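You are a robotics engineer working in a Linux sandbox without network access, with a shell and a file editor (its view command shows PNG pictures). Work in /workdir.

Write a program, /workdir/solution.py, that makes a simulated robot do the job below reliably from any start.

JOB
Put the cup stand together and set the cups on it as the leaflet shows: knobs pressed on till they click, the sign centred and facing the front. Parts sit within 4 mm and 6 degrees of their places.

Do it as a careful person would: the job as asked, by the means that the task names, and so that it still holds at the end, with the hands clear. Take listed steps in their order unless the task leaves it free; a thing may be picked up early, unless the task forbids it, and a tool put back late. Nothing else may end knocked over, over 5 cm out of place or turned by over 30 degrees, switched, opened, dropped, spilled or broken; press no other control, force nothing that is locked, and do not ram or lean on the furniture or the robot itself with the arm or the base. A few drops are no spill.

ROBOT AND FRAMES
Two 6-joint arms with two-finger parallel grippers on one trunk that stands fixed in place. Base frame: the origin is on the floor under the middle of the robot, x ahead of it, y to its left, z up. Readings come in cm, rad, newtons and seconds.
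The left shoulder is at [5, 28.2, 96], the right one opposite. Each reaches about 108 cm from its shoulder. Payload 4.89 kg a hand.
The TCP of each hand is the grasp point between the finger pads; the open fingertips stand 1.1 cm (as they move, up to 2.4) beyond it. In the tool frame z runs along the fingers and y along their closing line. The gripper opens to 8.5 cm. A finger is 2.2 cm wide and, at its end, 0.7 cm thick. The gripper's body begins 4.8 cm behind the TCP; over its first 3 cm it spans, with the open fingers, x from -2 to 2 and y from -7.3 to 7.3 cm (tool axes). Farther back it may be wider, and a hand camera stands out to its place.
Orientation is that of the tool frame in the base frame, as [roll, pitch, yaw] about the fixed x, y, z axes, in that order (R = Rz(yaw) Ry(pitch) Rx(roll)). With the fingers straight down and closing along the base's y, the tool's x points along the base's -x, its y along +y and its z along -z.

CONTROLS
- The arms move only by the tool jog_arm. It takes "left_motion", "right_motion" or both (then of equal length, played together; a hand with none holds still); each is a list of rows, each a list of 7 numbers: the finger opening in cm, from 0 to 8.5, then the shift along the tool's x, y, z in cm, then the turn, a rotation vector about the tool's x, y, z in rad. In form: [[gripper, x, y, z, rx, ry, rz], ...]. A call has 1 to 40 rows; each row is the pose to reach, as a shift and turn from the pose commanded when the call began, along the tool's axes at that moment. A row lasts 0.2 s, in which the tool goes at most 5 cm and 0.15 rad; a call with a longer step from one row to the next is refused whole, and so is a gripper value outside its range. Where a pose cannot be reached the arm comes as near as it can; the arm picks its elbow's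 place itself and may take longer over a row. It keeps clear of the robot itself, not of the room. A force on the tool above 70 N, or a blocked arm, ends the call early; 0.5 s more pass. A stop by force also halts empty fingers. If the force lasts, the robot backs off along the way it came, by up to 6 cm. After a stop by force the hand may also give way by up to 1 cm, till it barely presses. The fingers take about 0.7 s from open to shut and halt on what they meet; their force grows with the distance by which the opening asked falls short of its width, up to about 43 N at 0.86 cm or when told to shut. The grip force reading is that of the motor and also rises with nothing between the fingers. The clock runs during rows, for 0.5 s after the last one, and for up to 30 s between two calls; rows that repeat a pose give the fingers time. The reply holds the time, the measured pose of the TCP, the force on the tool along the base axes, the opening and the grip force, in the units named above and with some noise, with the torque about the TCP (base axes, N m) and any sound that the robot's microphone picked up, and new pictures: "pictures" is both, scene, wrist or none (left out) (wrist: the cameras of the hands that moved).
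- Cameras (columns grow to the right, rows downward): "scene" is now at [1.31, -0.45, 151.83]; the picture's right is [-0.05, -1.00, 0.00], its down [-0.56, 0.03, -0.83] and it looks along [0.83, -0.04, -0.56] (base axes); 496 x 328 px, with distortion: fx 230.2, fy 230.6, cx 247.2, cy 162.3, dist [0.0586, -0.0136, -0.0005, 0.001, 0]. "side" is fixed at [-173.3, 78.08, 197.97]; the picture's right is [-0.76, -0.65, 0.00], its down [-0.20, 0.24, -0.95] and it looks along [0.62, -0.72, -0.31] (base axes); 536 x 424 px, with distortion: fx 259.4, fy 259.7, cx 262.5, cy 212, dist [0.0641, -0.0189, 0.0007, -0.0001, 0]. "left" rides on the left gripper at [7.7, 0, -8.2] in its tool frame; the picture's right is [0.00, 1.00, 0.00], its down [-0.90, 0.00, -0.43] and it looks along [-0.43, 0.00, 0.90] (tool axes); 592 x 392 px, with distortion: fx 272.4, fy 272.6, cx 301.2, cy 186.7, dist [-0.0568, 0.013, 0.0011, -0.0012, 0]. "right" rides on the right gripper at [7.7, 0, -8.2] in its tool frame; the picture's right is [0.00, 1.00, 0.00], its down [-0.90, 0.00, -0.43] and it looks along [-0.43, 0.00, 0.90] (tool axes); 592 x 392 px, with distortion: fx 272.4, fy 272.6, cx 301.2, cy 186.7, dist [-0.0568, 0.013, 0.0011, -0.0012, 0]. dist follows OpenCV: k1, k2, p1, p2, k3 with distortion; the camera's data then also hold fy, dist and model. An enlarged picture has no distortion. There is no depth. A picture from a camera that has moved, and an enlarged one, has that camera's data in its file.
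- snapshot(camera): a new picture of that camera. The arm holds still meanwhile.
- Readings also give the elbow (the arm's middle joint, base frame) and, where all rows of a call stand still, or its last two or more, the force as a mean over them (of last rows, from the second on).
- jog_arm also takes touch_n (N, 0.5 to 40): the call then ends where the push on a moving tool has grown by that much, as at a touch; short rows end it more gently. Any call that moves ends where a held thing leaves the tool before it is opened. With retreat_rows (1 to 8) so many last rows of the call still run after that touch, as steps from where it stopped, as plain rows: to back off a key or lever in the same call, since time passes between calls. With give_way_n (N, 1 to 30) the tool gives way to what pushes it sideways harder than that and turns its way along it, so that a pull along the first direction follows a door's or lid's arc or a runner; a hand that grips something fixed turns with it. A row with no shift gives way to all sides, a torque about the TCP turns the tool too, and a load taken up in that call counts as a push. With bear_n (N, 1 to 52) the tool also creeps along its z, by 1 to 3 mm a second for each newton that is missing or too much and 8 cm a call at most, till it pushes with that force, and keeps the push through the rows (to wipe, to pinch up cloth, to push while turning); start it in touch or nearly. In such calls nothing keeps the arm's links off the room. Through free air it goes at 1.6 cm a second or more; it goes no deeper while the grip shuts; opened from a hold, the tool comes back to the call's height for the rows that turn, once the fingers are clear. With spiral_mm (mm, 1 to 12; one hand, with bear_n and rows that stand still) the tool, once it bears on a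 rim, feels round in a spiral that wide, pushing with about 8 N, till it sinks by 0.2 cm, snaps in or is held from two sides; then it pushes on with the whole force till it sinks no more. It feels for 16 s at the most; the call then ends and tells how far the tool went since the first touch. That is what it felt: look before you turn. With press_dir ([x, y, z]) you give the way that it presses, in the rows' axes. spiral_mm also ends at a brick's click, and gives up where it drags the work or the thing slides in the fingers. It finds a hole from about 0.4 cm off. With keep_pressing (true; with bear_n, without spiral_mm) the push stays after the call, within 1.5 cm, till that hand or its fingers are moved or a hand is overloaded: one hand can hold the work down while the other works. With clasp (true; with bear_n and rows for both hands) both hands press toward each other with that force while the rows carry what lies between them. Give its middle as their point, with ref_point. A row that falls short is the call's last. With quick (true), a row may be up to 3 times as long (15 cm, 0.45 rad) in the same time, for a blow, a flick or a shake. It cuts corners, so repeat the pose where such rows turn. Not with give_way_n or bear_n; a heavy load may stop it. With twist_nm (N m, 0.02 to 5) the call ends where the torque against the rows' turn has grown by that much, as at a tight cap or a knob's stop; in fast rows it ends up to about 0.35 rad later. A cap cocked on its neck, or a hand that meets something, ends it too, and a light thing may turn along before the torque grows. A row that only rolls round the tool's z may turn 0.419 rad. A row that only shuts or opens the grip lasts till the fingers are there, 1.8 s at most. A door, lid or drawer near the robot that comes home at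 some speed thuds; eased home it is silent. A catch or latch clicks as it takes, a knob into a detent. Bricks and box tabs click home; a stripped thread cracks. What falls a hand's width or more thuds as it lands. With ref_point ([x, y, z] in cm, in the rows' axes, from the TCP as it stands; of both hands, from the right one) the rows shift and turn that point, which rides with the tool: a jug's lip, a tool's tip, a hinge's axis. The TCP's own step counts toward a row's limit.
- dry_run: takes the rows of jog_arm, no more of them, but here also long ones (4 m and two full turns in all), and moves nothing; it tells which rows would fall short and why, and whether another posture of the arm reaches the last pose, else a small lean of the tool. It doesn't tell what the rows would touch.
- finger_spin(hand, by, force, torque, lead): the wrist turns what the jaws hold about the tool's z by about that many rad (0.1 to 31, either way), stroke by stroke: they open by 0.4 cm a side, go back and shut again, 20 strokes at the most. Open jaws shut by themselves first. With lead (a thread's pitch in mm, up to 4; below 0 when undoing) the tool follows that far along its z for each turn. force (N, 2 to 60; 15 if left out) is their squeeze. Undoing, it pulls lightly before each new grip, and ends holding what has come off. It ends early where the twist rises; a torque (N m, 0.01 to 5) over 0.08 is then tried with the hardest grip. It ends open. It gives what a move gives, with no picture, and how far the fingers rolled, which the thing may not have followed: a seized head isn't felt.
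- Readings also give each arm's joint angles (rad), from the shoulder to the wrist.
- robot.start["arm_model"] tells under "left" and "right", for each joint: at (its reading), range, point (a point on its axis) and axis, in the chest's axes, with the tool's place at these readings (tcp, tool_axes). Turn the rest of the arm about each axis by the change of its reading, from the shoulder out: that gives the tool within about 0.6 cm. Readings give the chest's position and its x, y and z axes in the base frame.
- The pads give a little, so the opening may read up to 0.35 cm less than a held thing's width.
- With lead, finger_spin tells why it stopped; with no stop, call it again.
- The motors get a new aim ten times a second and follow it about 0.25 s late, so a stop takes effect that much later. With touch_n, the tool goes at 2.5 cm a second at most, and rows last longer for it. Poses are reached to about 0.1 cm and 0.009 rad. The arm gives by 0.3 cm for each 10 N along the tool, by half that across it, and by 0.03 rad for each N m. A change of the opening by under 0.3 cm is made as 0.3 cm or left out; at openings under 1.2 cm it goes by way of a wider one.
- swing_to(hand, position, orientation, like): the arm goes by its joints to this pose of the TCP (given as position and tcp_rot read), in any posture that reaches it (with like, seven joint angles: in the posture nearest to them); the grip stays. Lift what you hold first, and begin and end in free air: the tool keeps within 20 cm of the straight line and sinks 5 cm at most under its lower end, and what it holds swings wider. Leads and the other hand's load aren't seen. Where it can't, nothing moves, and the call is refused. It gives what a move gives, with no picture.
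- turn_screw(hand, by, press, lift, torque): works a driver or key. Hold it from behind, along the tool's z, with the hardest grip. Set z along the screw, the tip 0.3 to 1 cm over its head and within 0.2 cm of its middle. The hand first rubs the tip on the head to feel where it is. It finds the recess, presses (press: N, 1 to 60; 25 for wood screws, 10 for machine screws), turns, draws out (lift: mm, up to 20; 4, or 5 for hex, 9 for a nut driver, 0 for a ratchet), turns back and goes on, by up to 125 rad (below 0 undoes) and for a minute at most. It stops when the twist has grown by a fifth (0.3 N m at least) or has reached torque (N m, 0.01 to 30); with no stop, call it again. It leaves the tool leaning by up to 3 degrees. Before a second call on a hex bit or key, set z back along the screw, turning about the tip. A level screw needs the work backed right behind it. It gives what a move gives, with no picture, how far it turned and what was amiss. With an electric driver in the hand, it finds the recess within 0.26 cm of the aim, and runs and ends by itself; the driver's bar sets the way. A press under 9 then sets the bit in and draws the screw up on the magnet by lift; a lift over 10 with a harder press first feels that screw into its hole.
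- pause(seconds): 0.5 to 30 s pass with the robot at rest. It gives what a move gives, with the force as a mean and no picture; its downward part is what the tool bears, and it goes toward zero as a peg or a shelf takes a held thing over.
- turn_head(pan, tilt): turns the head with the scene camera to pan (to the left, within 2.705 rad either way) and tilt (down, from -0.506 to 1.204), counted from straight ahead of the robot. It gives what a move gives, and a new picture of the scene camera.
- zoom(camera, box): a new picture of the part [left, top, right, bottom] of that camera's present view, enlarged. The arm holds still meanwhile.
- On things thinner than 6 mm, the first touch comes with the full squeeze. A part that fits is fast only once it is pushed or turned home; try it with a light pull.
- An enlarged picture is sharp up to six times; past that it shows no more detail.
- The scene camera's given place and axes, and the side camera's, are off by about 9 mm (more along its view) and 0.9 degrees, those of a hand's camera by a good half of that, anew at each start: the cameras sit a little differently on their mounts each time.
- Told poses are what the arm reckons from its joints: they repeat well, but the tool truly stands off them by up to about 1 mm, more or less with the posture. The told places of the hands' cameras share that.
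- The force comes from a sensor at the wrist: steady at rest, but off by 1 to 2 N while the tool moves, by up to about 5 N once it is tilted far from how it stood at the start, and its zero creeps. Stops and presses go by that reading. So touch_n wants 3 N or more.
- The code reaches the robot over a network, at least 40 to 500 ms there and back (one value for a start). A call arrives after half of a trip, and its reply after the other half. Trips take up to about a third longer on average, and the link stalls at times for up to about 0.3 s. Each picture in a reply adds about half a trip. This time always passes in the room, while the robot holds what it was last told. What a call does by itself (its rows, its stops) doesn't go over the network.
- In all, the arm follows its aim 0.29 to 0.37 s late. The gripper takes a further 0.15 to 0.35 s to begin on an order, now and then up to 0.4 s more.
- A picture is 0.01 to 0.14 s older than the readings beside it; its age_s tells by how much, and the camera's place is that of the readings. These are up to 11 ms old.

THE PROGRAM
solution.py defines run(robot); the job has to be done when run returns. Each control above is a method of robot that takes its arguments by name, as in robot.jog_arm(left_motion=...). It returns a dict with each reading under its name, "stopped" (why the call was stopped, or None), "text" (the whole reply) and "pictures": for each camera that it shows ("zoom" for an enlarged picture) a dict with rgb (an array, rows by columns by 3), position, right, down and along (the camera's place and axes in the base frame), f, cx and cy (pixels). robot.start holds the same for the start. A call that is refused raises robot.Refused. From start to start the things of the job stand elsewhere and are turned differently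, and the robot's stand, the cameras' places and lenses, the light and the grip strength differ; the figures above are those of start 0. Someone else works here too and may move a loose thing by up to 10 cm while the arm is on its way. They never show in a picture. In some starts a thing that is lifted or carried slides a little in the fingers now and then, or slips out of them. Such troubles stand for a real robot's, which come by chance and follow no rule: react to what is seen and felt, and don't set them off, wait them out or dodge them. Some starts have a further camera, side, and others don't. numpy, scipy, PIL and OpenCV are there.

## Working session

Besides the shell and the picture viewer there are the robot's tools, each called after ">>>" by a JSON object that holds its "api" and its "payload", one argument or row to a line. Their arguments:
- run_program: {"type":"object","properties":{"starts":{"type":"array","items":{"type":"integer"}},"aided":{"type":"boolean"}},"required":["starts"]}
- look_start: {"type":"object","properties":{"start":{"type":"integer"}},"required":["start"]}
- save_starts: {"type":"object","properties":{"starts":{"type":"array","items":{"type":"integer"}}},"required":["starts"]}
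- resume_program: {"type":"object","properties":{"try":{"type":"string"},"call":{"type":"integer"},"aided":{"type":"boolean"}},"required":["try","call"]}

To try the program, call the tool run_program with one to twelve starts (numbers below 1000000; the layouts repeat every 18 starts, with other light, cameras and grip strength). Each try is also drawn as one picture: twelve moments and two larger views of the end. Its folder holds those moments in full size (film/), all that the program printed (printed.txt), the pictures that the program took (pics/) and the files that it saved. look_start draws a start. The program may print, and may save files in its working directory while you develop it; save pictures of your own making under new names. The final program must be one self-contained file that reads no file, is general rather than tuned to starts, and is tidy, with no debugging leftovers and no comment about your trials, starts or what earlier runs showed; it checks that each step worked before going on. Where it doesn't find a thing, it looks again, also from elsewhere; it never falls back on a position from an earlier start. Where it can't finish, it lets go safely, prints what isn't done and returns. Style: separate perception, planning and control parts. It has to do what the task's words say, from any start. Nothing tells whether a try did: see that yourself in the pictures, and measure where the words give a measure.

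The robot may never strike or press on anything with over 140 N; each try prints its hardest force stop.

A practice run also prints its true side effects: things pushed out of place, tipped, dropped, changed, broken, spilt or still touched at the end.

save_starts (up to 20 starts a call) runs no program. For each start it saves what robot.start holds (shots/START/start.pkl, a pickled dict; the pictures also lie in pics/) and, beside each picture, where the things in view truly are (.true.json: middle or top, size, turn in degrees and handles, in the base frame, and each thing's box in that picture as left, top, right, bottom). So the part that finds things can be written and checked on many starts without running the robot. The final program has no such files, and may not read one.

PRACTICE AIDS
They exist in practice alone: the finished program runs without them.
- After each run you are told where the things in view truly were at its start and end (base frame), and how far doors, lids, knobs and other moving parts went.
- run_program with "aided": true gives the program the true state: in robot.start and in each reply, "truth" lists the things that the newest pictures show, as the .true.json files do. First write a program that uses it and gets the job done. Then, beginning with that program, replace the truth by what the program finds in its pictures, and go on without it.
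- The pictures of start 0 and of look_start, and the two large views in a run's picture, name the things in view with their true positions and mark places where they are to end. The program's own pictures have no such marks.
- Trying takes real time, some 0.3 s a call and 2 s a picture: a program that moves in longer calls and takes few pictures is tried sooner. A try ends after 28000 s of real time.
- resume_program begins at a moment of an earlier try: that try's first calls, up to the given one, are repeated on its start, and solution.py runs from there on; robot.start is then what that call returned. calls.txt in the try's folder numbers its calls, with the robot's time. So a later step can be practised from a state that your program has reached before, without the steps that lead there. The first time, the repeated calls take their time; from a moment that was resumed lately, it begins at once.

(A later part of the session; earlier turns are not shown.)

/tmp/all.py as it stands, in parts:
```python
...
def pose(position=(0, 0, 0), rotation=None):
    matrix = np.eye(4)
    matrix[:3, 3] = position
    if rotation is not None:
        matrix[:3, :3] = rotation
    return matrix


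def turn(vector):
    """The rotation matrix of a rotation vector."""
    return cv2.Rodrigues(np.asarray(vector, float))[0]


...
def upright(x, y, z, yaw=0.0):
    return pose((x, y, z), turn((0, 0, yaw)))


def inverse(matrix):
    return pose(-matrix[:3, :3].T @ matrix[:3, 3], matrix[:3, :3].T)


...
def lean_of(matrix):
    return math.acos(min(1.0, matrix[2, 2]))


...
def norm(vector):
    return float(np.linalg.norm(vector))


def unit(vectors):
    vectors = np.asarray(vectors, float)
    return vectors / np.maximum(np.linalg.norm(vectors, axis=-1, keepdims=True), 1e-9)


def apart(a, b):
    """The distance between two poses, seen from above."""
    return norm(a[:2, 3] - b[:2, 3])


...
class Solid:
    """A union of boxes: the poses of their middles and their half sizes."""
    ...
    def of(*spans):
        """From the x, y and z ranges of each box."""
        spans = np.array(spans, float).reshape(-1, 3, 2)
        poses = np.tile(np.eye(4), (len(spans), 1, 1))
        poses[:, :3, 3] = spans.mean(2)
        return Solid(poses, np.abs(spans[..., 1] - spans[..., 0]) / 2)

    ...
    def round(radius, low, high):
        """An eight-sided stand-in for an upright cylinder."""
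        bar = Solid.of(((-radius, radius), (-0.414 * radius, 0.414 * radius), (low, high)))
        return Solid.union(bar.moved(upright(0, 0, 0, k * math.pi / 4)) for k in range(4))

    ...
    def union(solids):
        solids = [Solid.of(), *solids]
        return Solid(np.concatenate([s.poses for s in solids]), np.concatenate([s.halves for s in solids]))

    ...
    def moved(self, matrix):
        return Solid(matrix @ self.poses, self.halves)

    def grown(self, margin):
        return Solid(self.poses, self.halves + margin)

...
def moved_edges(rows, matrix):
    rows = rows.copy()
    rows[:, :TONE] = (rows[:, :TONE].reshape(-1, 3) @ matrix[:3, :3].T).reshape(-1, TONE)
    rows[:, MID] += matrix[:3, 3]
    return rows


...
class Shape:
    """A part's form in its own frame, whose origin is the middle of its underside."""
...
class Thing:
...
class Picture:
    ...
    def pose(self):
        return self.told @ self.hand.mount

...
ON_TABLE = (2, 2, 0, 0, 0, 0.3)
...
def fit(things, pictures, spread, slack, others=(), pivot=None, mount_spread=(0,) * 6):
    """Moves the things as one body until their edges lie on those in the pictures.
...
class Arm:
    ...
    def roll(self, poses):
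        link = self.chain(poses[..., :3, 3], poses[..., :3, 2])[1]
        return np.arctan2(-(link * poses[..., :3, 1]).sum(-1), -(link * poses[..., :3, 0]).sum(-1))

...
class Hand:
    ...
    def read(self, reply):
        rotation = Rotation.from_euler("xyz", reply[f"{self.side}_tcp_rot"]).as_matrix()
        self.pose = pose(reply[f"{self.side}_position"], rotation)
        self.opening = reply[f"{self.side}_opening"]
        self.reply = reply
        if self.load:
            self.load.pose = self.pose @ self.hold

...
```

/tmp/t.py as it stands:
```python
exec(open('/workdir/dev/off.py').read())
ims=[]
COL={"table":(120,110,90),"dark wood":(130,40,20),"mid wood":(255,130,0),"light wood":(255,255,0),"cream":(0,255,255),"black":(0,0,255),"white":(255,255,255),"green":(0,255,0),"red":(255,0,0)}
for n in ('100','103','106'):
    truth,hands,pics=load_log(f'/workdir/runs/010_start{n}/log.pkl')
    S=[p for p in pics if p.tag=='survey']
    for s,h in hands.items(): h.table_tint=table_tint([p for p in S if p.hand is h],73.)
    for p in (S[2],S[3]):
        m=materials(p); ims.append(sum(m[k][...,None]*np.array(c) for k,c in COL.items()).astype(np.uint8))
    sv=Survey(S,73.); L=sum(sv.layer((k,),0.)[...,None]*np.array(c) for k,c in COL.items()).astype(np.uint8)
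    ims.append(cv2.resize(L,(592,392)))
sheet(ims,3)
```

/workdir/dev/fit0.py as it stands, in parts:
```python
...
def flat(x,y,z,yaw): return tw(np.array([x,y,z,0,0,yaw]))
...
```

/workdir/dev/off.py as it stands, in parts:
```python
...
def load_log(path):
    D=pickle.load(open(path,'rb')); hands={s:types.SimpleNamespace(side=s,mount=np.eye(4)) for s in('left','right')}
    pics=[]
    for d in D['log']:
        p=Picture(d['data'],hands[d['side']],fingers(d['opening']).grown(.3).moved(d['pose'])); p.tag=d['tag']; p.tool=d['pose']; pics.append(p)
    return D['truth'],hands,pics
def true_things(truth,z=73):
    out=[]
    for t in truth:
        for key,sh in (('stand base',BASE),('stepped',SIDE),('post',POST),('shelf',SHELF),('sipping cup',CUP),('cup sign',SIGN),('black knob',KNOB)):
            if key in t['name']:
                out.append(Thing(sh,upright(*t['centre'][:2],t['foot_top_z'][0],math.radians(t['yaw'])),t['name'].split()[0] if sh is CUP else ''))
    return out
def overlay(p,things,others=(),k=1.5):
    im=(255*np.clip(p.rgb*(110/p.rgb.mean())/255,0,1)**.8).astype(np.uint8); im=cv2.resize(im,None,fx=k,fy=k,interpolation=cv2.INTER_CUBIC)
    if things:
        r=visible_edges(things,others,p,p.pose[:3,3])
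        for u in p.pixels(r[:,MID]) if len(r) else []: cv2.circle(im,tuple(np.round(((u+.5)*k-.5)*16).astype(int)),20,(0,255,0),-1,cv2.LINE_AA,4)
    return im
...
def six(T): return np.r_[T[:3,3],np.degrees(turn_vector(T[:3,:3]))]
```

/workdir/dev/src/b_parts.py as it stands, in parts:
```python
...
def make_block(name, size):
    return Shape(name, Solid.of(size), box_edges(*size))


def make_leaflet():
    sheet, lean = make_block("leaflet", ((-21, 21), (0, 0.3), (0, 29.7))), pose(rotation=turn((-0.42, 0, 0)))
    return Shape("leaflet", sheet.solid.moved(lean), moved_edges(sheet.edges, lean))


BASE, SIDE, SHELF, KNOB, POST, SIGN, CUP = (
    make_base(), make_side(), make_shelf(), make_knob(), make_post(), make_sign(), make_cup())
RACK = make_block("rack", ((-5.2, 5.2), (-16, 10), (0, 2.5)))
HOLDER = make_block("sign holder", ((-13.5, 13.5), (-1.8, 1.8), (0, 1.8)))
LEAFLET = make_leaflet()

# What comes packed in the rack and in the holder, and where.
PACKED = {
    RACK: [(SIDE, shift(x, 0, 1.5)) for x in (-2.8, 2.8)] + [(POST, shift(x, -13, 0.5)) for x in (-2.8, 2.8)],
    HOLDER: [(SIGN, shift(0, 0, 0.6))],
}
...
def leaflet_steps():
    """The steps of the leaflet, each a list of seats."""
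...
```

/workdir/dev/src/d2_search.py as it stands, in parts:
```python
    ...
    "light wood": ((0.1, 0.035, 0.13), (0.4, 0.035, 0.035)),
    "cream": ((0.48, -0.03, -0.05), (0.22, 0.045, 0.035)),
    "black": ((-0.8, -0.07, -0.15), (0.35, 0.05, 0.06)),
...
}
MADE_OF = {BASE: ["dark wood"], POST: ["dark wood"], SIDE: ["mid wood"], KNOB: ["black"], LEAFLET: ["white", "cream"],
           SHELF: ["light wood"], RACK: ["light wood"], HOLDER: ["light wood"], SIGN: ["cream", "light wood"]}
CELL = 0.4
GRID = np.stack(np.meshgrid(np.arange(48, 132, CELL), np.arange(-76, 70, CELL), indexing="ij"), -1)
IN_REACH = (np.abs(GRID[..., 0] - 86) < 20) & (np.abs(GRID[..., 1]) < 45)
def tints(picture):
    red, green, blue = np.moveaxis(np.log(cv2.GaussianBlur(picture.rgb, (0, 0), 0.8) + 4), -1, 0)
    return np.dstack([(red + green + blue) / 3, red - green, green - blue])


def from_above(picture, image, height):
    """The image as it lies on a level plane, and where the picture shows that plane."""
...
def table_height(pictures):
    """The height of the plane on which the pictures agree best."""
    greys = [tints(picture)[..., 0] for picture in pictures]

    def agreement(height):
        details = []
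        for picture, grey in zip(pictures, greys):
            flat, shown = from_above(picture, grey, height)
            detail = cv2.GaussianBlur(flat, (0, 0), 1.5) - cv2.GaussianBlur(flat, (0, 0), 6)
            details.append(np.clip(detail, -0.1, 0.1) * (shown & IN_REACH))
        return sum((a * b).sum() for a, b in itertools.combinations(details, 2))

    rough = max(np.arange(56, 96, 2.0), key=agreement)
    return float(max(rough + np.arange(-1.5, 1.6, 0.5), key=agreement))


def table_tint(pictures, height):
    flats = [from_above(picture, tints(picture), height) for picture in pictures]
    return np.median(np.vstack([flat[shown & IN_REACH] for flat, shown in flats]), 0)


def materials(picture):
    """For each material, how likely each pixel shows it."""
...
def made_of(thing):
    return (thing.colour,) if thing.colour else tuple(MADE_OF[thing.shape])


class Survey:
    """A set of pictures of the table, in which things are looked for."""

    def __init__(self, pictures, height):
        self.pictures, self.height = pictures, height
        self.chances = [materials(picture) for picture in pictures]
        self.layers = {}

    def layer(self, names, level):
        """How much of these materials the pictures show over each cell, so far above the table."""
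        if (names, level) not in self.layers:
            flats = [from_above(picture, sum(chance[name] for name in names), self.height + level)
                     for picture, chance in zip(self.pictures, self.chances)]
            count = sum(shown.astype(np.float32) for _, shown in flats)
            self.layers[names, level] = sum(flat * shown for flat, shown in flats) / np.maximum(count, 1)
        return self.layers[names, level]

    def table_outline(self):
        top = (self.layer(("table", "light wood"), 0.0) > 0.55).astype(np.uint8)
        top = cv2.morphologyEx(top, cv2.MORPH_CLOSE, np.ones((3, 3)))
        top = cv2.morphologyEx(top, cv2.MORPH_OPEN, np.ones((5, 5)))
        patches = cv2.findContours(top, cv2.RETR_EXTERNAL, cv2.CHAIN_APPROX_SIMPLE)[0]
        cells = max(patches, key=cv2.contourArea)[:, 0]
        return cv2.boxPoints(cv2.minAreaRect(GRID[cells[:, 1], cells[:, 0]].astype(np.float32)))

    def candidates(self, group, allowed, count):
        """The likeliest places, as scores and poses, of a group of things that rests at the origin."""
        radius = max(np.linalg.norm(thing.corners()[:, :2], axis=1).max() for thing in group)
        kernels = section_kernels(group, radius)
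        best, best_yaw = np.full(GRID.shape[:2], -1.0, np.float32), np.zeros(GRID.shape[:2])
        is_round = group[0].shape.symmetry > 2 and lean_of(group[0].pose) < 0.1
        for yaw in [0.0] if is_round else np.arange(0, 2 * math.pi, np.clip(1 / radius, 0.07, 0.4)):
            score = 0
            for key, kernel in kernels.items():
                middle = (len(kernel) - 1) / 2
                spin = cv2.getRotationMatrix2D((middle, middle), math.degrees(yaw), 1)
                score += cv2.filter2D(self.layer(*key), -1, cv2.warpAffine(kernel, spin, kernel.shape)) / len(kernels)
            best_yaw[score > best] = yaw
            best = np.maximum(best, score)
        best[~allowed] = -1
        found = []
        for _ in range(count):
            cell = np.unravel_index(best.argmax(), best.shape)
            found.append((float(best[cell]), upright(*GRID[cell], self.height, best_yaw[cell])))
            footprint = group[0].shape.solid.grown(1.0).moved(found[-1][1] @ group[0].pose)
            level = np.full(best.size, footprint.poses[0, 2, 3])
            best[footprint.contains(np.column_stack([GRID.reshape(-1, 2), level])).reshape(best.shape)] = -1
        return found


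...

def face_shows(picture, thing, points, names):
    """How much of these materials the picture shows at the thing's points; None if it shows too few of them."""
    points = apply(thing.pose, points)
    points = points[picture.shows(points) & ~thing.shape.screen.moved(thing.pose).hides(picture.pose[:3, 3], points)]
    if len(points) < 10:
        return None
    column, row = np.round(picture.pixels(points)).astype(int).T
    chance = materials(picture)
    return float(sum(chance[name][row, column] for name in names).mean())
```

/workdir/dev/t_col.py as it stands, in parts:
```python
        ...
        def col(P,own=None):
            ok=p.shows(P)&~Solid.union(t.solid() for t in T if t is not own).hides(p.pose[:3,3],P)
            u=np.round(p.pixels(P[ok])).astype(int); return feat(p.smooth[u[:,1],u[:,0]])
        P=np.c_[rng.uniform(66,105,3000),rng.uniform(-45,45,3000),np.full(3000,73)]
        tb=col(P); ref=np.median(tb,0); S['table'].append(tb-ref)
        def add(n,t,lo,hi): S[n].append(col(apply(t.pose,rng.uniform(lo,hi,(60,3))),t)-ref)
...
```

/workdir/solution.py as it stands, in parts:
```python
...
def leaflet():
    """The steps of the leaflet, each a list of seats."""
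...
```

View /tmp/s.png

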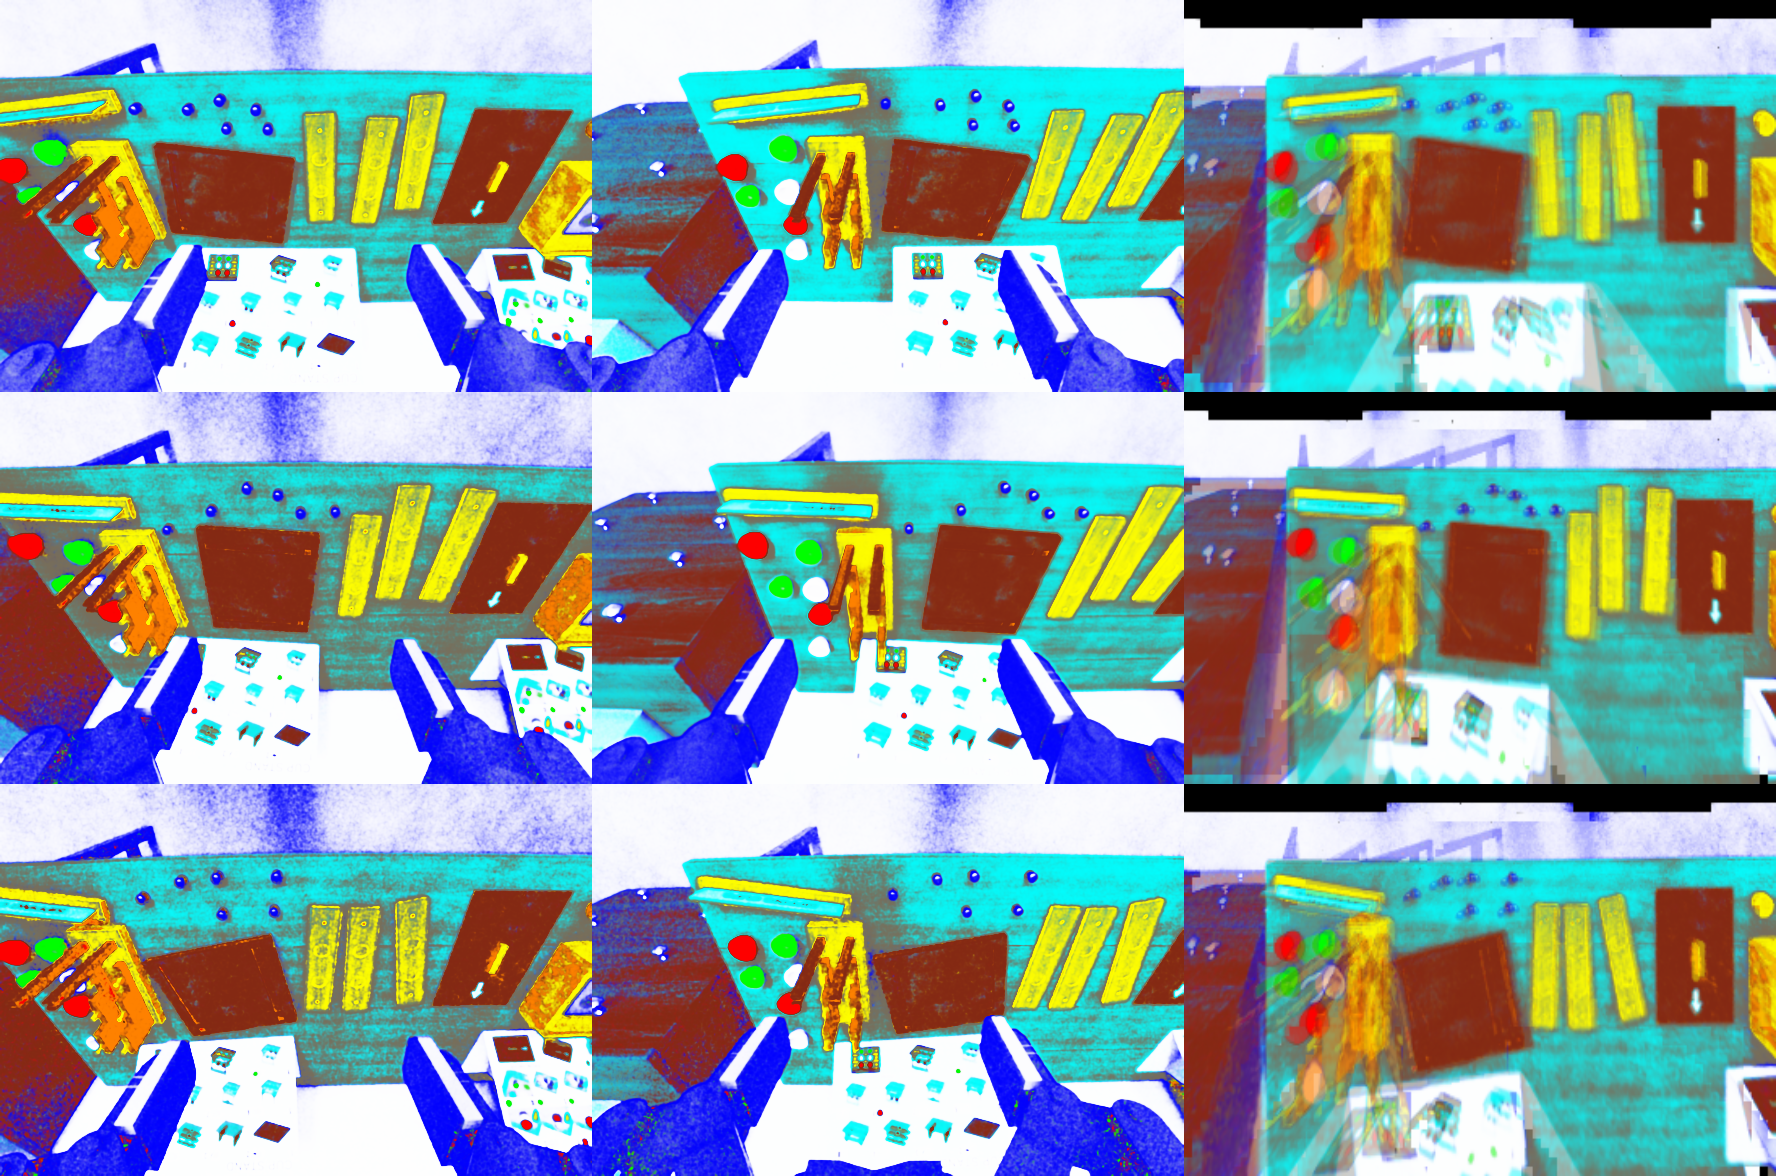

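```bash
cd /workdir && python3 - <<'E'
s=open('dev/src/d2_search.py').read()
s=s.replace('''    flats = [from_above(picture, tints(picture), height) for picture in pictures]
    return np.median(np.vstack([flat[shown & IN_REACH] for flat, shown in flats]), 0)
''','''    """The commonest tint within reach."""
    flats = [from_above(picture, tints(picture), height) for picture in pictures]
    samples = np.vstack([flat[shown & IN_REACH] for flat, shown in flats])
    tint = np.median(samples, 0)
    for _ in range(20):
        tint = np.average(samples, 0, np.exp(-0.5 * (((samples - tint) / (0.3, 0.03, 0.03)) ** 2).sum(1)))
    return tint
''')
s=s.replace('"cream": ((0.48, -0.03, -0.05), (0.22, 0.045, 0.035))','"cream": ((0.5, -0.035, -0.05), (0.16, 0.04, 0.03))')
s=s.replace('''"""The height of the plane on which the pictures agree best."""''','''"""About the table's height: the pictures agree best on the plane of the flat parts that lie on it."""''')
s=s.replace("key=agreement))\n","key=agreement)) - 1.5\n")
open('dev/src/d2_search.py','w').write(s)
E
python3 /tmp/t.py; sed -i 's/ref=np.median(tb,0);/ref=table_tint([q for q in pics if q.tag=="survey" and q.hand is p.hand],73.);/; s/feat(p.smooth\[u\[:,1\],u\[:,0\]\])/tints(p)[u[:,1],u[:,0]]/' dev/t_col.py; python3 dev/t_col.py
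```

```text
table    41480 [-0.51 -0.02  0.16] [-0.01  0.    0.05] [-0.01  0.    0.1 ]
base     1847 [-0.59 -0.48 -0.36] [0.12 0.15 0.19] [0.02 0.05 0.09]
side     3112 [-1.3  -0.84 -0.5 ] [0.14 0.2  0.25] [0.2  0.27 0.38]
post     2927 [-1.22 -0.91 -0.66] [0.19 0.21 0.25] [0.1  0.14 0.19]
shelf    4460 [0.15 0.3  0.43] [0.01 0.02 0.04] [0.1  0.12 0.14]
green    2690 [-1.42 -0.95 -0.54] [-0.37 -0.32 -0.26] [-0.    0.11  0.19]
white    2022 [-0.33 -0.03  0.26] [-0.15 -0.14 -0.12] [-0.23 -0.21 -0.19]
red      2710 [-1.86 -1.37 -0.74] [0.6  1.26 1.59] [-0.24 -0.2  -0.1 ]
sign     1306 [0.15 0.41 0.66] [-0.07 -0.03  0.06] [-0.06 -0.04 -0.01]
knob     1680 [-1.03 -0.75 -0.4 ] [-0.1  -0.07 -0.03] [-0.18 -0.15 -0.09]
rack     595 [-0.79 -0.32  0.07] [0.04 0.06 0.1 ] [0.11 0.14 0.18]
leaflet  1091 [0.05 0.57 0.77] [-0.11 -0.1   0.  ] [-0.16 -0.14  0.  ]
```

View /tmp/s.png

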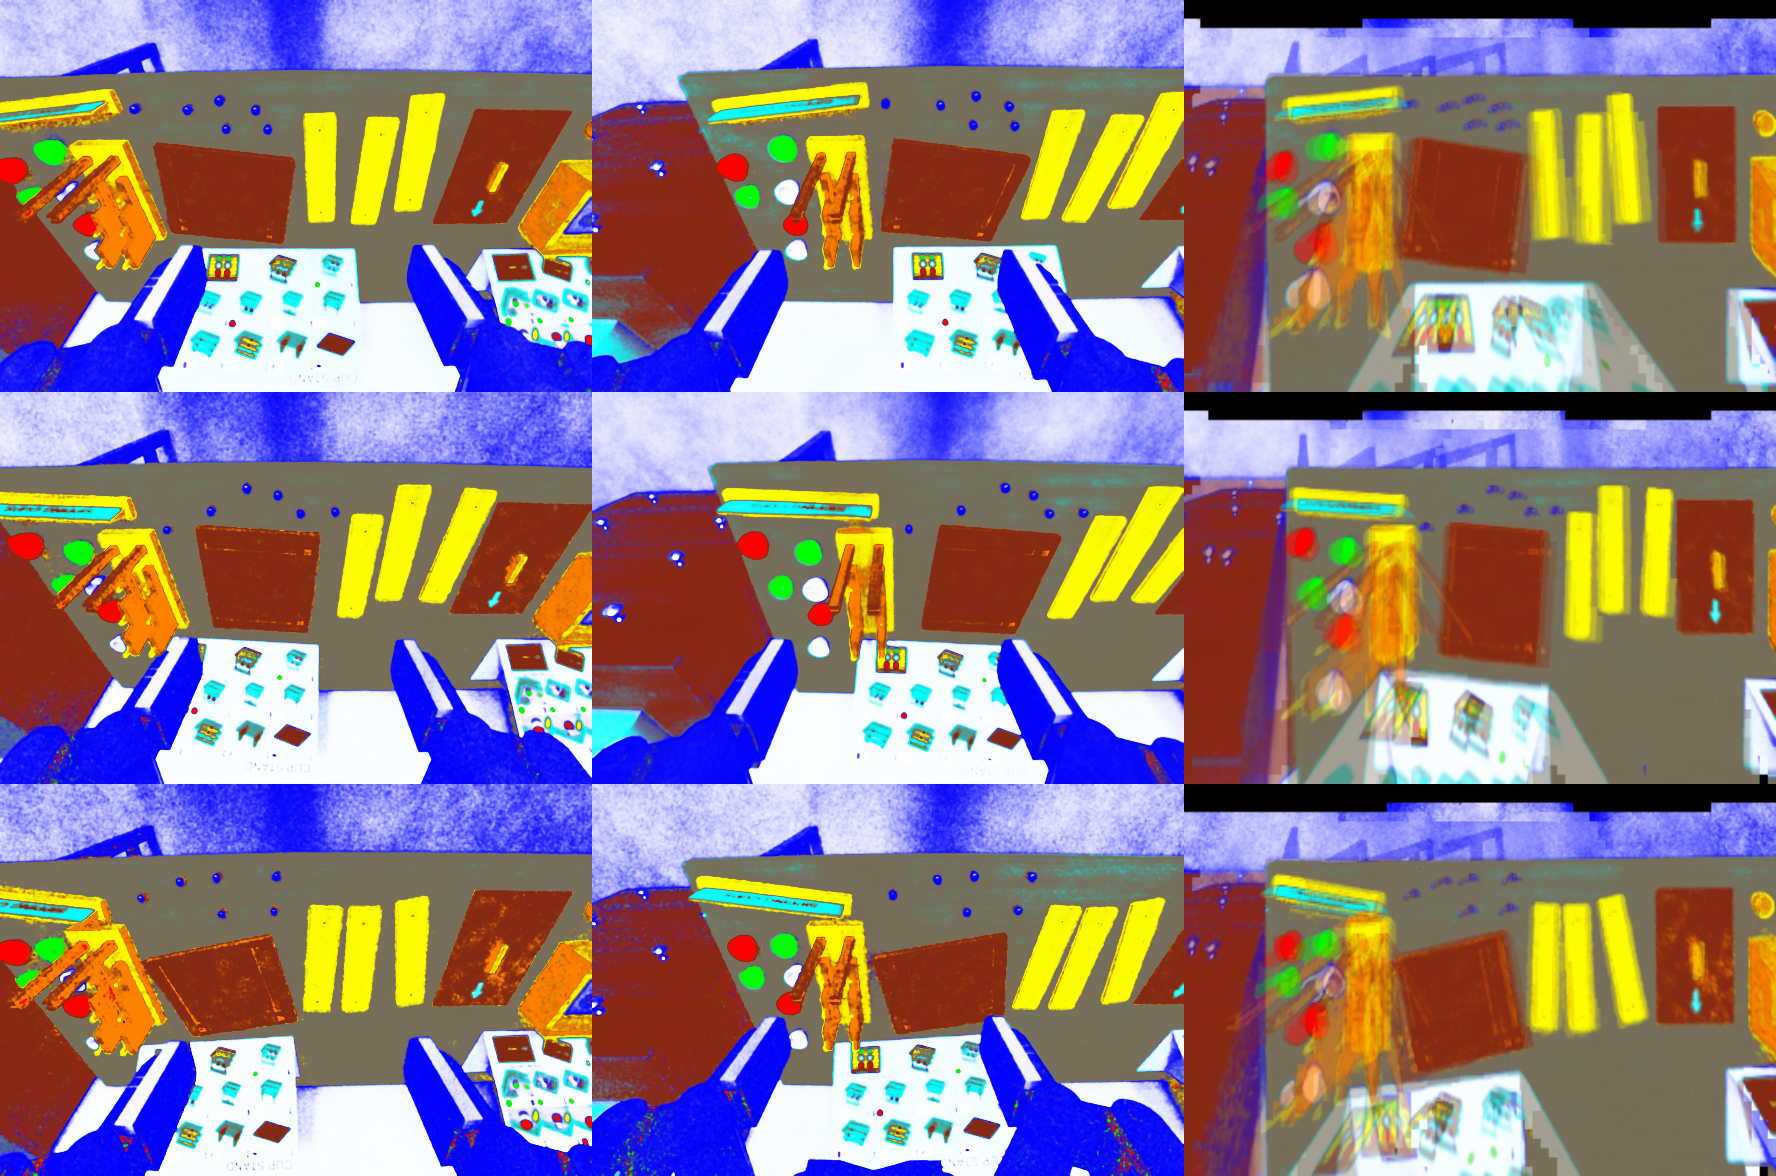

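```bash
cd /workdir && sed -i 's/self.layer(("table", "light wood"), 0.0) > 0.55/self.layer(("table", "light wood", "mid wood", "cream"), 0.0) > 0.5/' dev/src/d2_search.py && python3 dev/t_search.py 9
```

```text
100 z 74.5 table [[64, -55], [132, -55], [132, 70], [64, 70]] base [(0.72, 1.4), (0.64, 54.7)] -1 2.2
     rack: 31/87/0.0 |22/29 sign : 40/57/63.0 |40/57 leafl: 31/56/0.0 |31/57 shelf: 80/73/0.0 |42/28 knob: 61/100 |32/46 red: 77/91/0.1 |24/36 white: 52/92/0.1 |52/55 green: 65/81/0.2 |15/72 13.5
101 z 72.5 table [[59, -53], [130, -53], [130, 70], [59, 70]] base [(0.69, 1.7), (0.61, 54.3)] -90 2.1
     rack: 32/91/0.1 |25/15 sign : 43/66/2.3 |42/58 leafl: 28/48/0.0 |28/61 shelf: 75/74/0.1 |40/21 knob: 55/100 |48/88 red: 77/91/0.1 |23/46 white: 55/54/12.7 |51/100 green: 66/82/0.1 |16/67 12.9
102 z 71.5 table [[59, 70], [59, -63], [132, -63], [132, 70]] base [(0.68, 2.0), (0.67, 56.8)] 88 2.2
     rack: 29/64/0.8 |23/27 sign : 39/56/2.4 |38/50 leafl: 29/40/0.0 |29/48 shelf: 64/72/0.7 60/64/0.7 53/60/0.7 |38/27 knob: 31/40 |31/37 red: 87/80/1.0 77/41/112.8 |54/67 white: 62/72/1.1 61/48/116.7 |55/63 green: 79/64/1.0 78/73/1.2 |21/64 13.2
103 z 72.5 table [[64, -51], [132, -51], [132, 70], [64, 70]] base [(0.7, 2.7), (0.6, 53.8)] 89 2.0
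     rack: 31/83/0.0 |24/27 sign : 41/51/0.9 |40/61 leafl: 31/61/0.0 |31/58 shelf: 78/78/0.1 |42/21 knob: 54/97 |52/75 red: 67/83/0.2 |20/52 white: 53/85/0.3 |52/60 green: 66/80/0.2 |13/67 13.1
104 z 73.0 table [[64, -48], [132, -48], [132, 70], [64, 70]] base [(0.71, 1.9), (0.6, 56.2)] -90 2.1
     rack: 30/86/0.1 |26/30 sign : 40/65/54.8 |38/59 leafl: 30/49/0.0 |30/49 shelf: 75/75/0.0 |39/25 knob: 58/93 |43/36 red: 57/89/0.1 |14/38 white: 62/66/102.8 60/85/0.1 |57/82 green: 80/74/0.2 |16/50 13.4
105 z 73.5 table [[57, 70], [59, -56], [130, -55], [128, 71]] base [(0.69, 2.0), (0.63, 56.1)] 0 2.2
     rack: 28/83/0.1 |24/31 sign : 42/62/2.1 |40/46 leafl: 30/45/0.0 |30/48 shelf: 76/68/0.0 |39/47 knob: 57/100 |54/54 red: 73/96/0.1 |18/55 white: 56/86/0.2 |56/59 green: 78/80/0.0 |19/40 13.3
106 z 73.0 table [[64, -57], [132, -57], [132, 70], [64, 70]] base [(0.69, 2.3), (0.56, 56.1)] -89 2.1
     rack: 26/78/0.1 |22/31 sign : 45/59/0.9 |39/60 leafl: 32/47/0.0 |32/55 shelf: 76/73/0.1 |40/33 knob: 51/97 |43/0 red: 74/86/0.1 |21/41 white: 53/54/28.0 |52/53 green: 65/84/0.3 |18/52 13.4
107 z 74.0 table [[59, -51], [128, -51], [128, 70], [59, 70]] base [(0.73, 0.6), (0.67, 53.6)] 0 2.1
     rack: 32/87/0.1 |24/13 sign : 42/62/55.9 |42/56 leafl: 29/54/0.0 |29/63 shelf: 76/76/0.1 |37/24 knob: 55/98 |55/100 red: 65/87/0.1 |12/44 white: 61/87/0.1 |51/39 green: 66/83/0.3 |13/60 12.9
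108 z 73.0 table [[59, -51], [130, -51], [130, 70], [59, 70]] base [(0.7, 2.5), (0.61, 56.1)] 89 2.0
     rack: 30/86/0.0 |24/24 sign : 40/67/2.4 |39/60 leafl: 30/40/0.0 |30/40 shelf: 77/76/0.0 |39/20 knob: 53/100 |53/100 red: 77/83/0.1 |15/48 white: 55/89/0.1 |53/54 green: 69/77/0.2 |14/49 12.8
```

View /tmp/s.png

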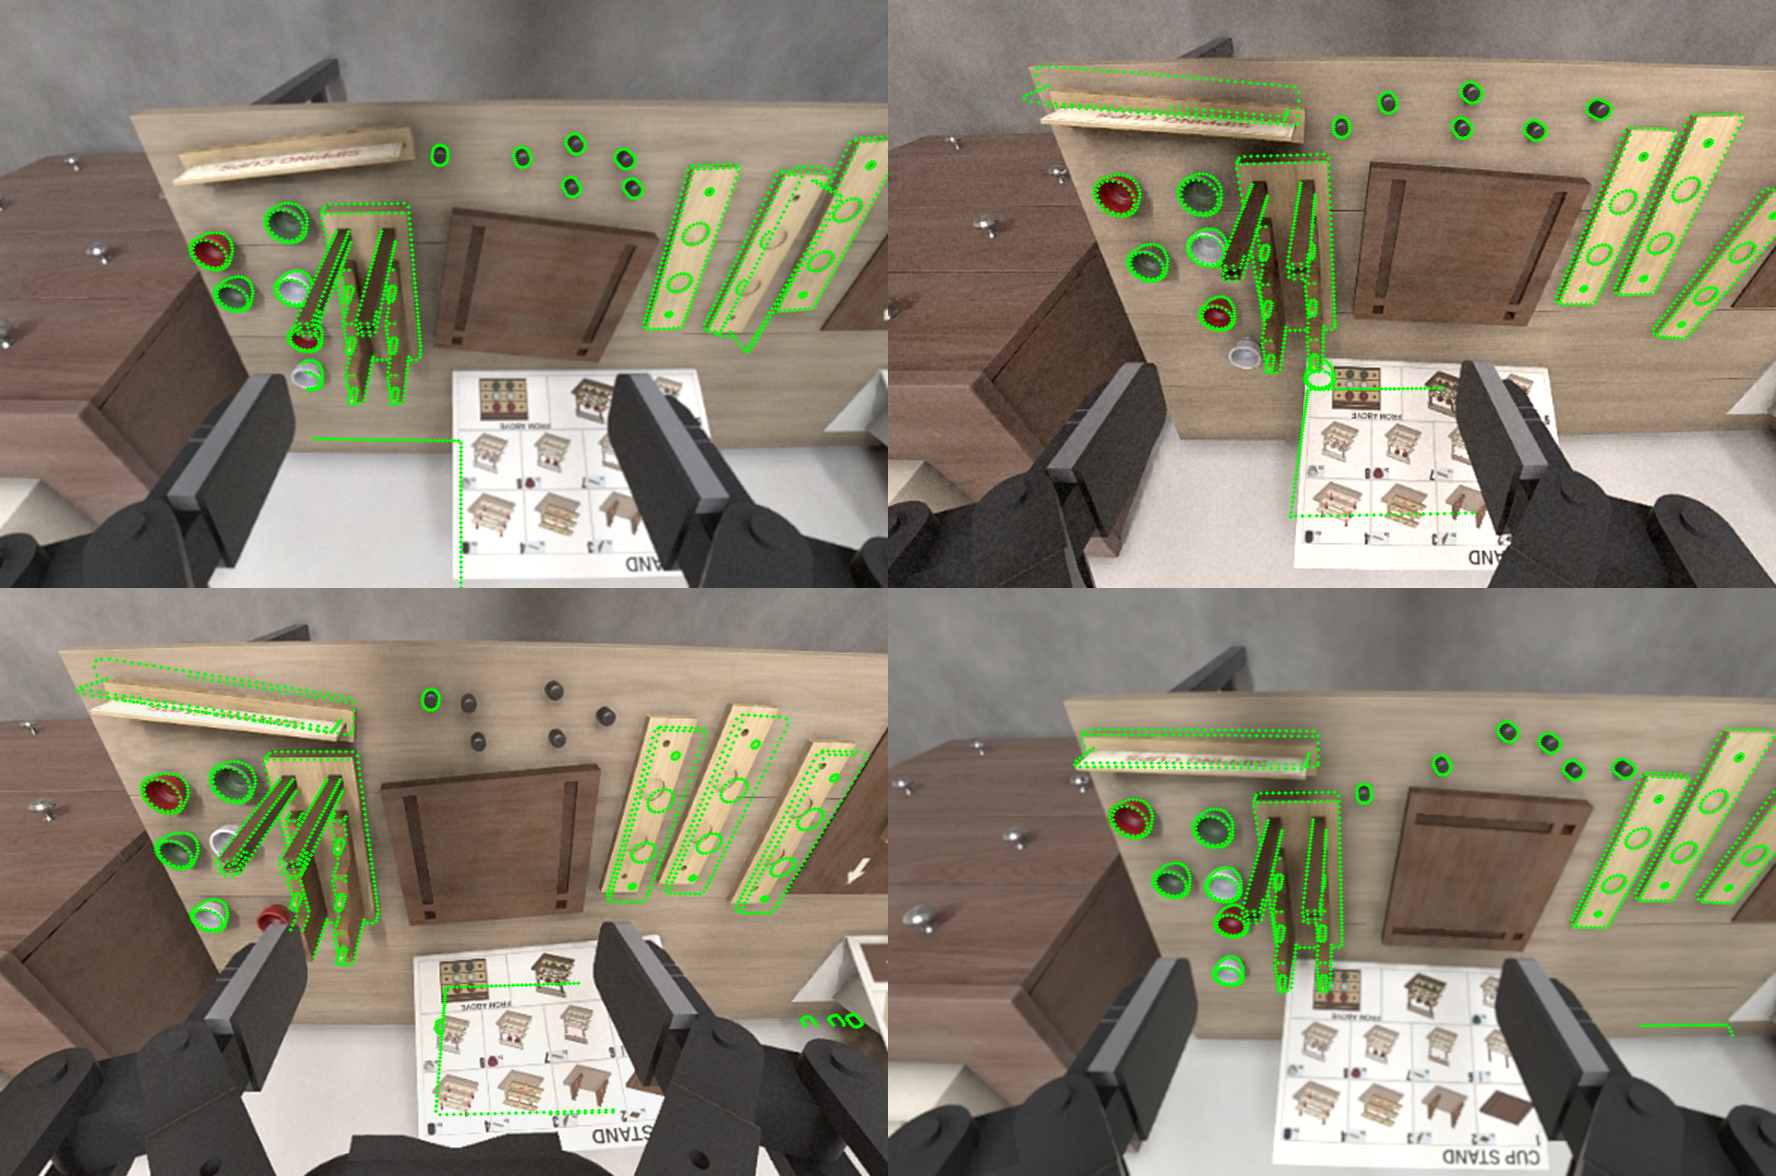

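```bash
cd /workdir && python3 - <<'E'
s=open('dev/src/d2_search.py').read()
a=s.index('class Survey:'); b=s.index('def face_shows')
s=s[:a]+'''class Survey:
    """A set of pictures of the table, in which things are looked for."""

    def __init__(self, pictures, height):
        self.pictures, self.height = pictures, height
        self.chances = [materials(picture) for picture in pictures]
        self.columns = {}

    def column(self, names, low, high):
        """How well the pictures agree with these materials standing on each cell between two levels."""
        if (names, low, high) not in self.columns:
            total = count = 0
            for picture, chance in zip(self.pictures, self.chances):
                image = sum(chance[name] for name in names)
                flats, shown = zip(*(from_above(picture, image, self.height + level) for level in {low, high}))
                shown = np.all(shown, 0).astype(np.float32)
                total, count = total + np.min(flats, 0) * shown, count + shown
            self.columns[names, low, high] = total / np.maximum(count, 1)
        return self.columns[names, low, high]

    def table_outline(self):
        top = (self.column(("table", "light wood", "mid wood", "cream"), 0, 0) > 0.5).astype(np.uint8)
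        top = cv2.morphologyEx(top, cv2.MORPH_CLOSE, np.ones((3, 3)))
        top = cv2.morphologyEx(top, cv2.MORPH_OPEN, np.ones((5, 5)))
        patches = cv2.findContours(top, cv2.RETR_EXTERNAL, cv2.CHAIN_APPROX_SIMPLE)[0]
        cells = max(patches, key=cv2.contourArea)[:, 0]
        return cv2.convexHull(GRID[cells[:, 1], cells[:, 0]].astype(np.float32))[:, 0]

    def candidates(self, group, allowed, count):
        """The likeliest places, as scores and poses, of a group of things that rests at the origin."""
        radius = max(np.linalg.norm(thing.corners()[:, :2], axis=1).max() for thing in group)
        kernels = footprint_kernels(group, radius)
        best, best_yaw = np.full(GRID.shape[:2], -1.0, np.float32), np.zeros(GRID.shape[:2])
        is_round = group[0].shape.symmetry > 2 and lean_of(group[0].pose) < 0.1
        for yaw in [0.0] if is_round else np.arange(0, 2 * math.pi, np.clip(1 / radius, 0.07, 0.4)):
            score = 0
            for key, kernel in kernels.items():
                middle = (len(kernel) - 1) / 2
                spin = cv2.getRotationMatrix2D((middle, middle), math.degrees(yaw), 1)
                score += cv2.filter2D(self.column(*key), -1, cv2.warpAffine(kernel, spin, kernel.shape)) / len(kernels)
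            best_yaw[score > best] = yaw
            best = np.maximum(best, score)
        best[~allowed] = -1
        found = []
        for _ in range(count):
            cell = np.unravel_index(best.argmax(), best.shape)
            found.append((float(best[cell]), upright(*GRID[cell], self.height, best_yaw[cell])))
            best[covered(group[0].solid().grown(1.0).moved(found[-1][1]))] = -1
        return found

    def find(self, group, allowed, count=1, known=()):
        """Up to so many sightings of the group, the best first, each as its merit and its things."""
        sightings = []
        for score, place in self.candidates(group, allowed, count + 2):
            if score > 0.12:
                things = [Thing(thing.shape, place @ thing.pose, thing.colour) for thing in group]
                match = fit(things, self.pictures, ON_TABLE, 1.0, known)
                for thing in things:
                    thing.pose = match.motion @ thing.pose
                sightings += [(score * match.support, things)] if match.support > 0.45 else []
        return sorted(sightings, key=lambda sighting: -sighting[0])[:count]


def covered(solid, cells=GRID):
    """The cells over which a solid stands."""
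    mask = np.zeros(cells.shape[:2], np.uint8)
    for corners in solid.corners().reshape(-1, 8, 3):
        outline = np.round((corners[:, 1::-1] - cells[0, 0, ::-1]) / CELL * 16).astype(np.int32)
        cv2.fillConvexPoly(mask, cv2.convexHull(outline), 1, shift=4)
    return mask > 0


def footprint_kernels(group, radius):
    """For each material and pair of levels, a filter that likes it under the things and dislikes it around them."""
    span = np.arange(-math.ceil(radius / CELL) - 4, math.ceil(radius / CELL) + 5) * CELL
    cells = np.stack(np.meshgrid(span, span, indexing="ij"), -1)
    footprints = {}
    for thing in group:
        solid = thing.solid()
        for k in np.nonzero(8 * solid.halves.prod(1) > 2)[0]:
            box = Solid(solid.poses[k:k + 1], solid.halves[k:k + 1])
            low, high = np.sort(box.corners()[:, 2])[[0, -1]]
            key = made_of(thing), round(0.7 * low + 0.3 * high, 1), round(high - 0.2, 1)
            footprints[key] = footprints.get(key, False) | covered(box.grown(-0.15), cells)
    kernels = {}
    for key, inside in footprints.items():
        wider = cv2.dilate(inside.astype(np.uint8), cv2.getStructuringElement(cv2.MORPH_ELLIPSE, (7, 7)))
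        around = (wider > 0) & ~inside
        kernels[key] = (inside / inside.sum() - 0.7 * around / around.sum()).astype(np.float32)
    return kernels


'''+s[b:]
s=s.replace('''LEAFLET: ["white", "cream"],
           SHELF: ["light wood"], RACK: ["light wood"], HOLDER: ["light wood"], SIGN: ["cream", "light wood"]}''','''SIGN: ["cream", "white"],
           SHELF: ["light wood"], RACK: ["light wood", "mid wood"], HOLDER: ["light wood", "cream"],
           LEAFLET_FOOT: ["white", "cream"]}''')
open('dev/src/d2_search.py','w').write(s)
s=open('dev/src/b_parts.py').read()
s=s.replace('''def make_leaflet():
    sheet, lean = make_block("leaflet", ((-21, 21), (0, 0.3), (0, 29.7))), pose(rotation=turn((-0.42, 0, 0)))
    return Shape("leaflet", sheet.solid.moved(lean), moved_edges(sheet.edges, lean))


''','')
s=s.replace('''LEAFLET = make_leaflet()
''','''LEAFLET_FOOT = make_block("leaflet", ((-21.5, 21.5), (-2, 2), (0, 0.4)))
LEAFLET = Shape("leaflet", Solid.of(((-21, 21), (0, 4), (0, 30))).moved(pose((0, -2, 0), turn((-0.4, 0, 0)))))
''')
open('dev/src/b_parts.py','w').write(s)
E
cat > dev/src/d3_scene.py <<'E'


# ---- What is known of the room ----


class Scene:
    """The table, the base, the other things on it and the parts that are in their seats."""

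    def __init__(self, height):
        self.height = height
        self.table = self.base = self.leaflet = None
        self.things = []
        self.steps = leaflet_steps()
        self.seats = [seat for step in self.steps for seat in step]

    def stand(self):
        return [self.base] + [seat.part for seat in self.seats if seat.part]

    def others(self, *left_out):
        return [thing for thing in self.things if thing not in left_out]

    def loose(self, seat):
        """The parts that could go into the seat."""
        return [thing for thing in self.others(*self.stand()) if (thing.shape, thing.colour) == (seat.shape, seat.colour)]

    def inset(self, points):
        """How far inside the table's outline the points lie."""
        start, way = self.table, unit(np.roll(self.table, -1, 0) - self.table)
        return ((points[..., None, :2] - start) * way[:, ::-1] * (-1, 1)).sum(-1).min(-1)

    def furniture(self):
        """The table, the leaflet, and the chest that stands back from the table's right front corner."""
        front, right = self.table.min(0)
        solid = Solid.of(((front, 140), (right, 140), (self.height - 5, self.height)),
                         ((front + 26, 140), (right - 100, right - 3.5), (0, self.height + 22)),
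                         ((front + 23, 140), (right - 100, right - 17), (0, self.height + 22)))
        return solid + self.leaflet.solid() if self.leaflet else solid

    def obstacles(self, *left_out):
        return Solid.union([self.furniture()] + [thing.solid() for thing in self.others(*left_out)])

    def open_area(self, *left_out):
        """The cells of the table, round the base, on which no known thing stands."""
        area = (self.inset(GRID) > 0.5) & (np.linalg.norm(GRID - self.base.pose[:2, 3], axis=2) < 62)
        if self.leaflet:
            area &= ~covered(Solid.of(((-23, 23), (-3, 50), (0, 1))).moved(self.leaflet.pose))
        return area & ~covered(Solid.union(thing.solid() for thing in self.others(*left_out)))


def find_base(survey, scene):
    """The base, roughly: the cameras are not calibrated yet, and it may be taken for turned about."""
    tries = []
    for score, place in survey.candidates([Thing(BASE, np.eye(4))], scene.inset(GRID) > 5, 2):
        for quarter in (0, 1):
            base = Thing(BASE, place @ upright(0, 0, 0, quarter * math.pi / 2))
            support = np.mean([fit([base], [picture], (2, 2, 1, 0, 0, 0.1), 2.0).support for picture in survey.pictures])
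            tries.append((score * support, base))
    return max(tries, key=lambda entry: entry[0])[1]


def calibrate(base, pictures, height_spread):
    """Finds both the base and the camera's place on its hand from that camera's pictures.  Gives the support."""
    hand, tries = pictures[0].hand, []
    first_mount, first_pose = hand.mount, base.pose
    for lift, half_turns in itertools.product((0, 1, -1), (0, 1)):
        hand.mount, base.pose = first_mount, first_pose @ upright(0, 0, lift * height_spread / 2, half_turns * math.pi)
        for slack in (1.6, 0.5):
            match = fit([base], pictures, (2, 2, height_spread, 0, 0, 0.2), slack, mount_spread=(0.6,) * 3 + (0.012,) * 3)
            hand.mount, base.pose = hand.mount @ match.mount, match.motion @ base.pose
        tries.append((match.support, hand.mount, base.pose))
        if half_turns and max(entry[0] for entry in tries) > 0.92:
            break
    support, hand.mount, base.pose = max(tries, key=lambda entry: entry[0])
    return support


def find_leaflet(survey, scene):
    near = np.linalg.norm(GRID - scene.base.pose[:2, 3], axis=2) < 32
    score, place = survey.candidates([Thing(LEAFLET_FOOT, np.eye(4))], near, 1)[0]
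    if score > 0.25:
        return Thing(LEAFLET, place @ upright(0, 0, 0, 0 if place[0, 1] > 0 else math.pi))


def find_parts(survey, scene):
    """Adds to the scene those parts of the kit that it still lacks and that the pictures show."""
    for shape, packed in PACKED.items():
        if not any(thing.shape is shape for thing in scene.things):
            group = [Thing(shape, np.eye(4))] + [Thing(*entry) for entry in packed]
            for _, things in survey.find(group, scene.open_area(), 1, scene.things):
                scene.things += things
    for seat in scene.seats:
        lacking = missing(scene, seat)
        if lacking and seat.shape in (SHELF, KNOB, CUP):
            group = [Thing(seat.shape, np.eye(4), seat.colour)]
            for _, things in survey.find(group, scene.open_area(), lacking, scene.things):
                scene.things += things


def missing(scene, seat):
    """How many parts of the seat's kind are not accounted for."""
    return sum(other.name == seat.name and not other.part for other in scene.seats) - len(scene.loose(seat))
E
cat > dev/t_search.py <<'E'
exec(open('/workdir/dev/off.py').read())
ims=[]
for path in sorted(glob.glob('/workdir/runs/010*/log.pkl'))[:int(sys.argv[1])]:
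    truth,hands,pics=load_log(path); T=true_things(truth); t0=time.time()
    S=[p for p in pics if p.tag=='survey']
    sc=Scene(table_height(S))
    for s,h in hands.items():
        h.table_tint=table_tint([p for p in S if p.hand is h],sc.height)
    sv=Survey(S,sc.height); sc.table=sv.table_outline()
    b=[t for t in T if t.shape is BASE][0]
    sc.base=find_base(sv,sc); e0=six(inverse(b.pose)@sc.base.pose)[[0,1,2,5]]; sup=[]
    for h,sp in zip(hands.values(),(2,.1)): sup.append(calibrate(sc.base,[p for p in pics if p.hand is h],sp))
    sc.height=sc.base.pose[2,3]; sc.things=[sc.base]
    sv=Survey(S,sc.height); sc.table=sv.table_outline(); sc.leaflet=find_leaflet(sv,sc); find_parts(sv,sc)
    print(path[-11:-8],e0,six(inverse(b.pose)@sc.base.pose)[[0,1,2,5]],np.array(sup),sc.table.min(0),six(sc.leaflet.pose)[[0,1,5]],len(sc.things),'err',max((round(min(apart(t.pose,u.pose) for u in sc.things if u.name==t.name),2),t.name) for t in T),round(time.time()-t0,1))
    ims.append(overlay(S[3],sc.things+[Thing(LEAFLET_FOOT,sc.leaflet.pose)],k=1))
sheet(ims,3)
pickle.dump(0,open('/tmp/x','wb'))
E
python3 dev/t_search.py 9
```

```text
100 [-0.41 -1.37  1.5  -1.3 ] [-0.05 -0.04  0.02 -0.16] [0.99 0.97] [ 64. -56.] [109.6    1.2  -91.28] 23 err (0.21, 'white cup') 12.3
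101 [ 0.71 -0.15 -0.5  -1.29] [-0.05 -0.02  0.09 -0.11] [0.97 0.98] [ 59.2 -50.8] [108.     0.   -95.29] 23 err (0.18, 'green cup') 11.7
102 [-1.55  0.57 -1.5  -1.51] [-0.12 -0.03 -0.08 -0.07] [0.97 0.99] [ 59.2 -60.8] [107.6   -4.   -83.26] 23 err (0.37, 'green cup') 11.8
103 [   0.08    0.31   -0.5  -179.53] [-0.08  0.05  0.07 -0.2 ] [0.96 0.98] [ 64.  -51.2] [111.2   -7.2  -95.29] 23 err (0.3, 'green cup') 12.0
104 [ 0.08 -0.31  0.   -1.27] [ 0.05 -0.14  0.04 -0.04] [0.96 0.93] [ 64. -46.] [112.8   10.   -87.75] 23 err (0.33, 'white cup') 12.3
105 [-0.37 -1.61  0.5  -0.28] [-0.09 -0.01  0.05  0.07] [0.94 0.97] [ 59.2 -56. ] [108.    -8.4  -91.76] 23 err (0.18, 'white cup') 11.8
106 [-0.29  0.06  0.   -0.25] [ 0.01 -0.06  0.02  0.2 ] [0.99 0.97] [ 64. -56.] [112.8  -14.4  -83.74] 23 err (21.59, 'white cup') 11.5
107 [   0.04   -0.61    1.   -179.74] [ 0.12  0.01  0.05 -0.22] [0.97 0.98] [ 59.2 -51.2] [107.2   -6.4  -99.79] 23 err (0.29, 'green cup') 11.7
108 [-0.06 -0.41  0.    0.71] [ 0.02  0.06 -0.02  0.49] [0.97 0.97] [ 59.2 -50.8] [106.   -14.4  -79.25] 23 err (0.31, 'white cup') 10.9
```

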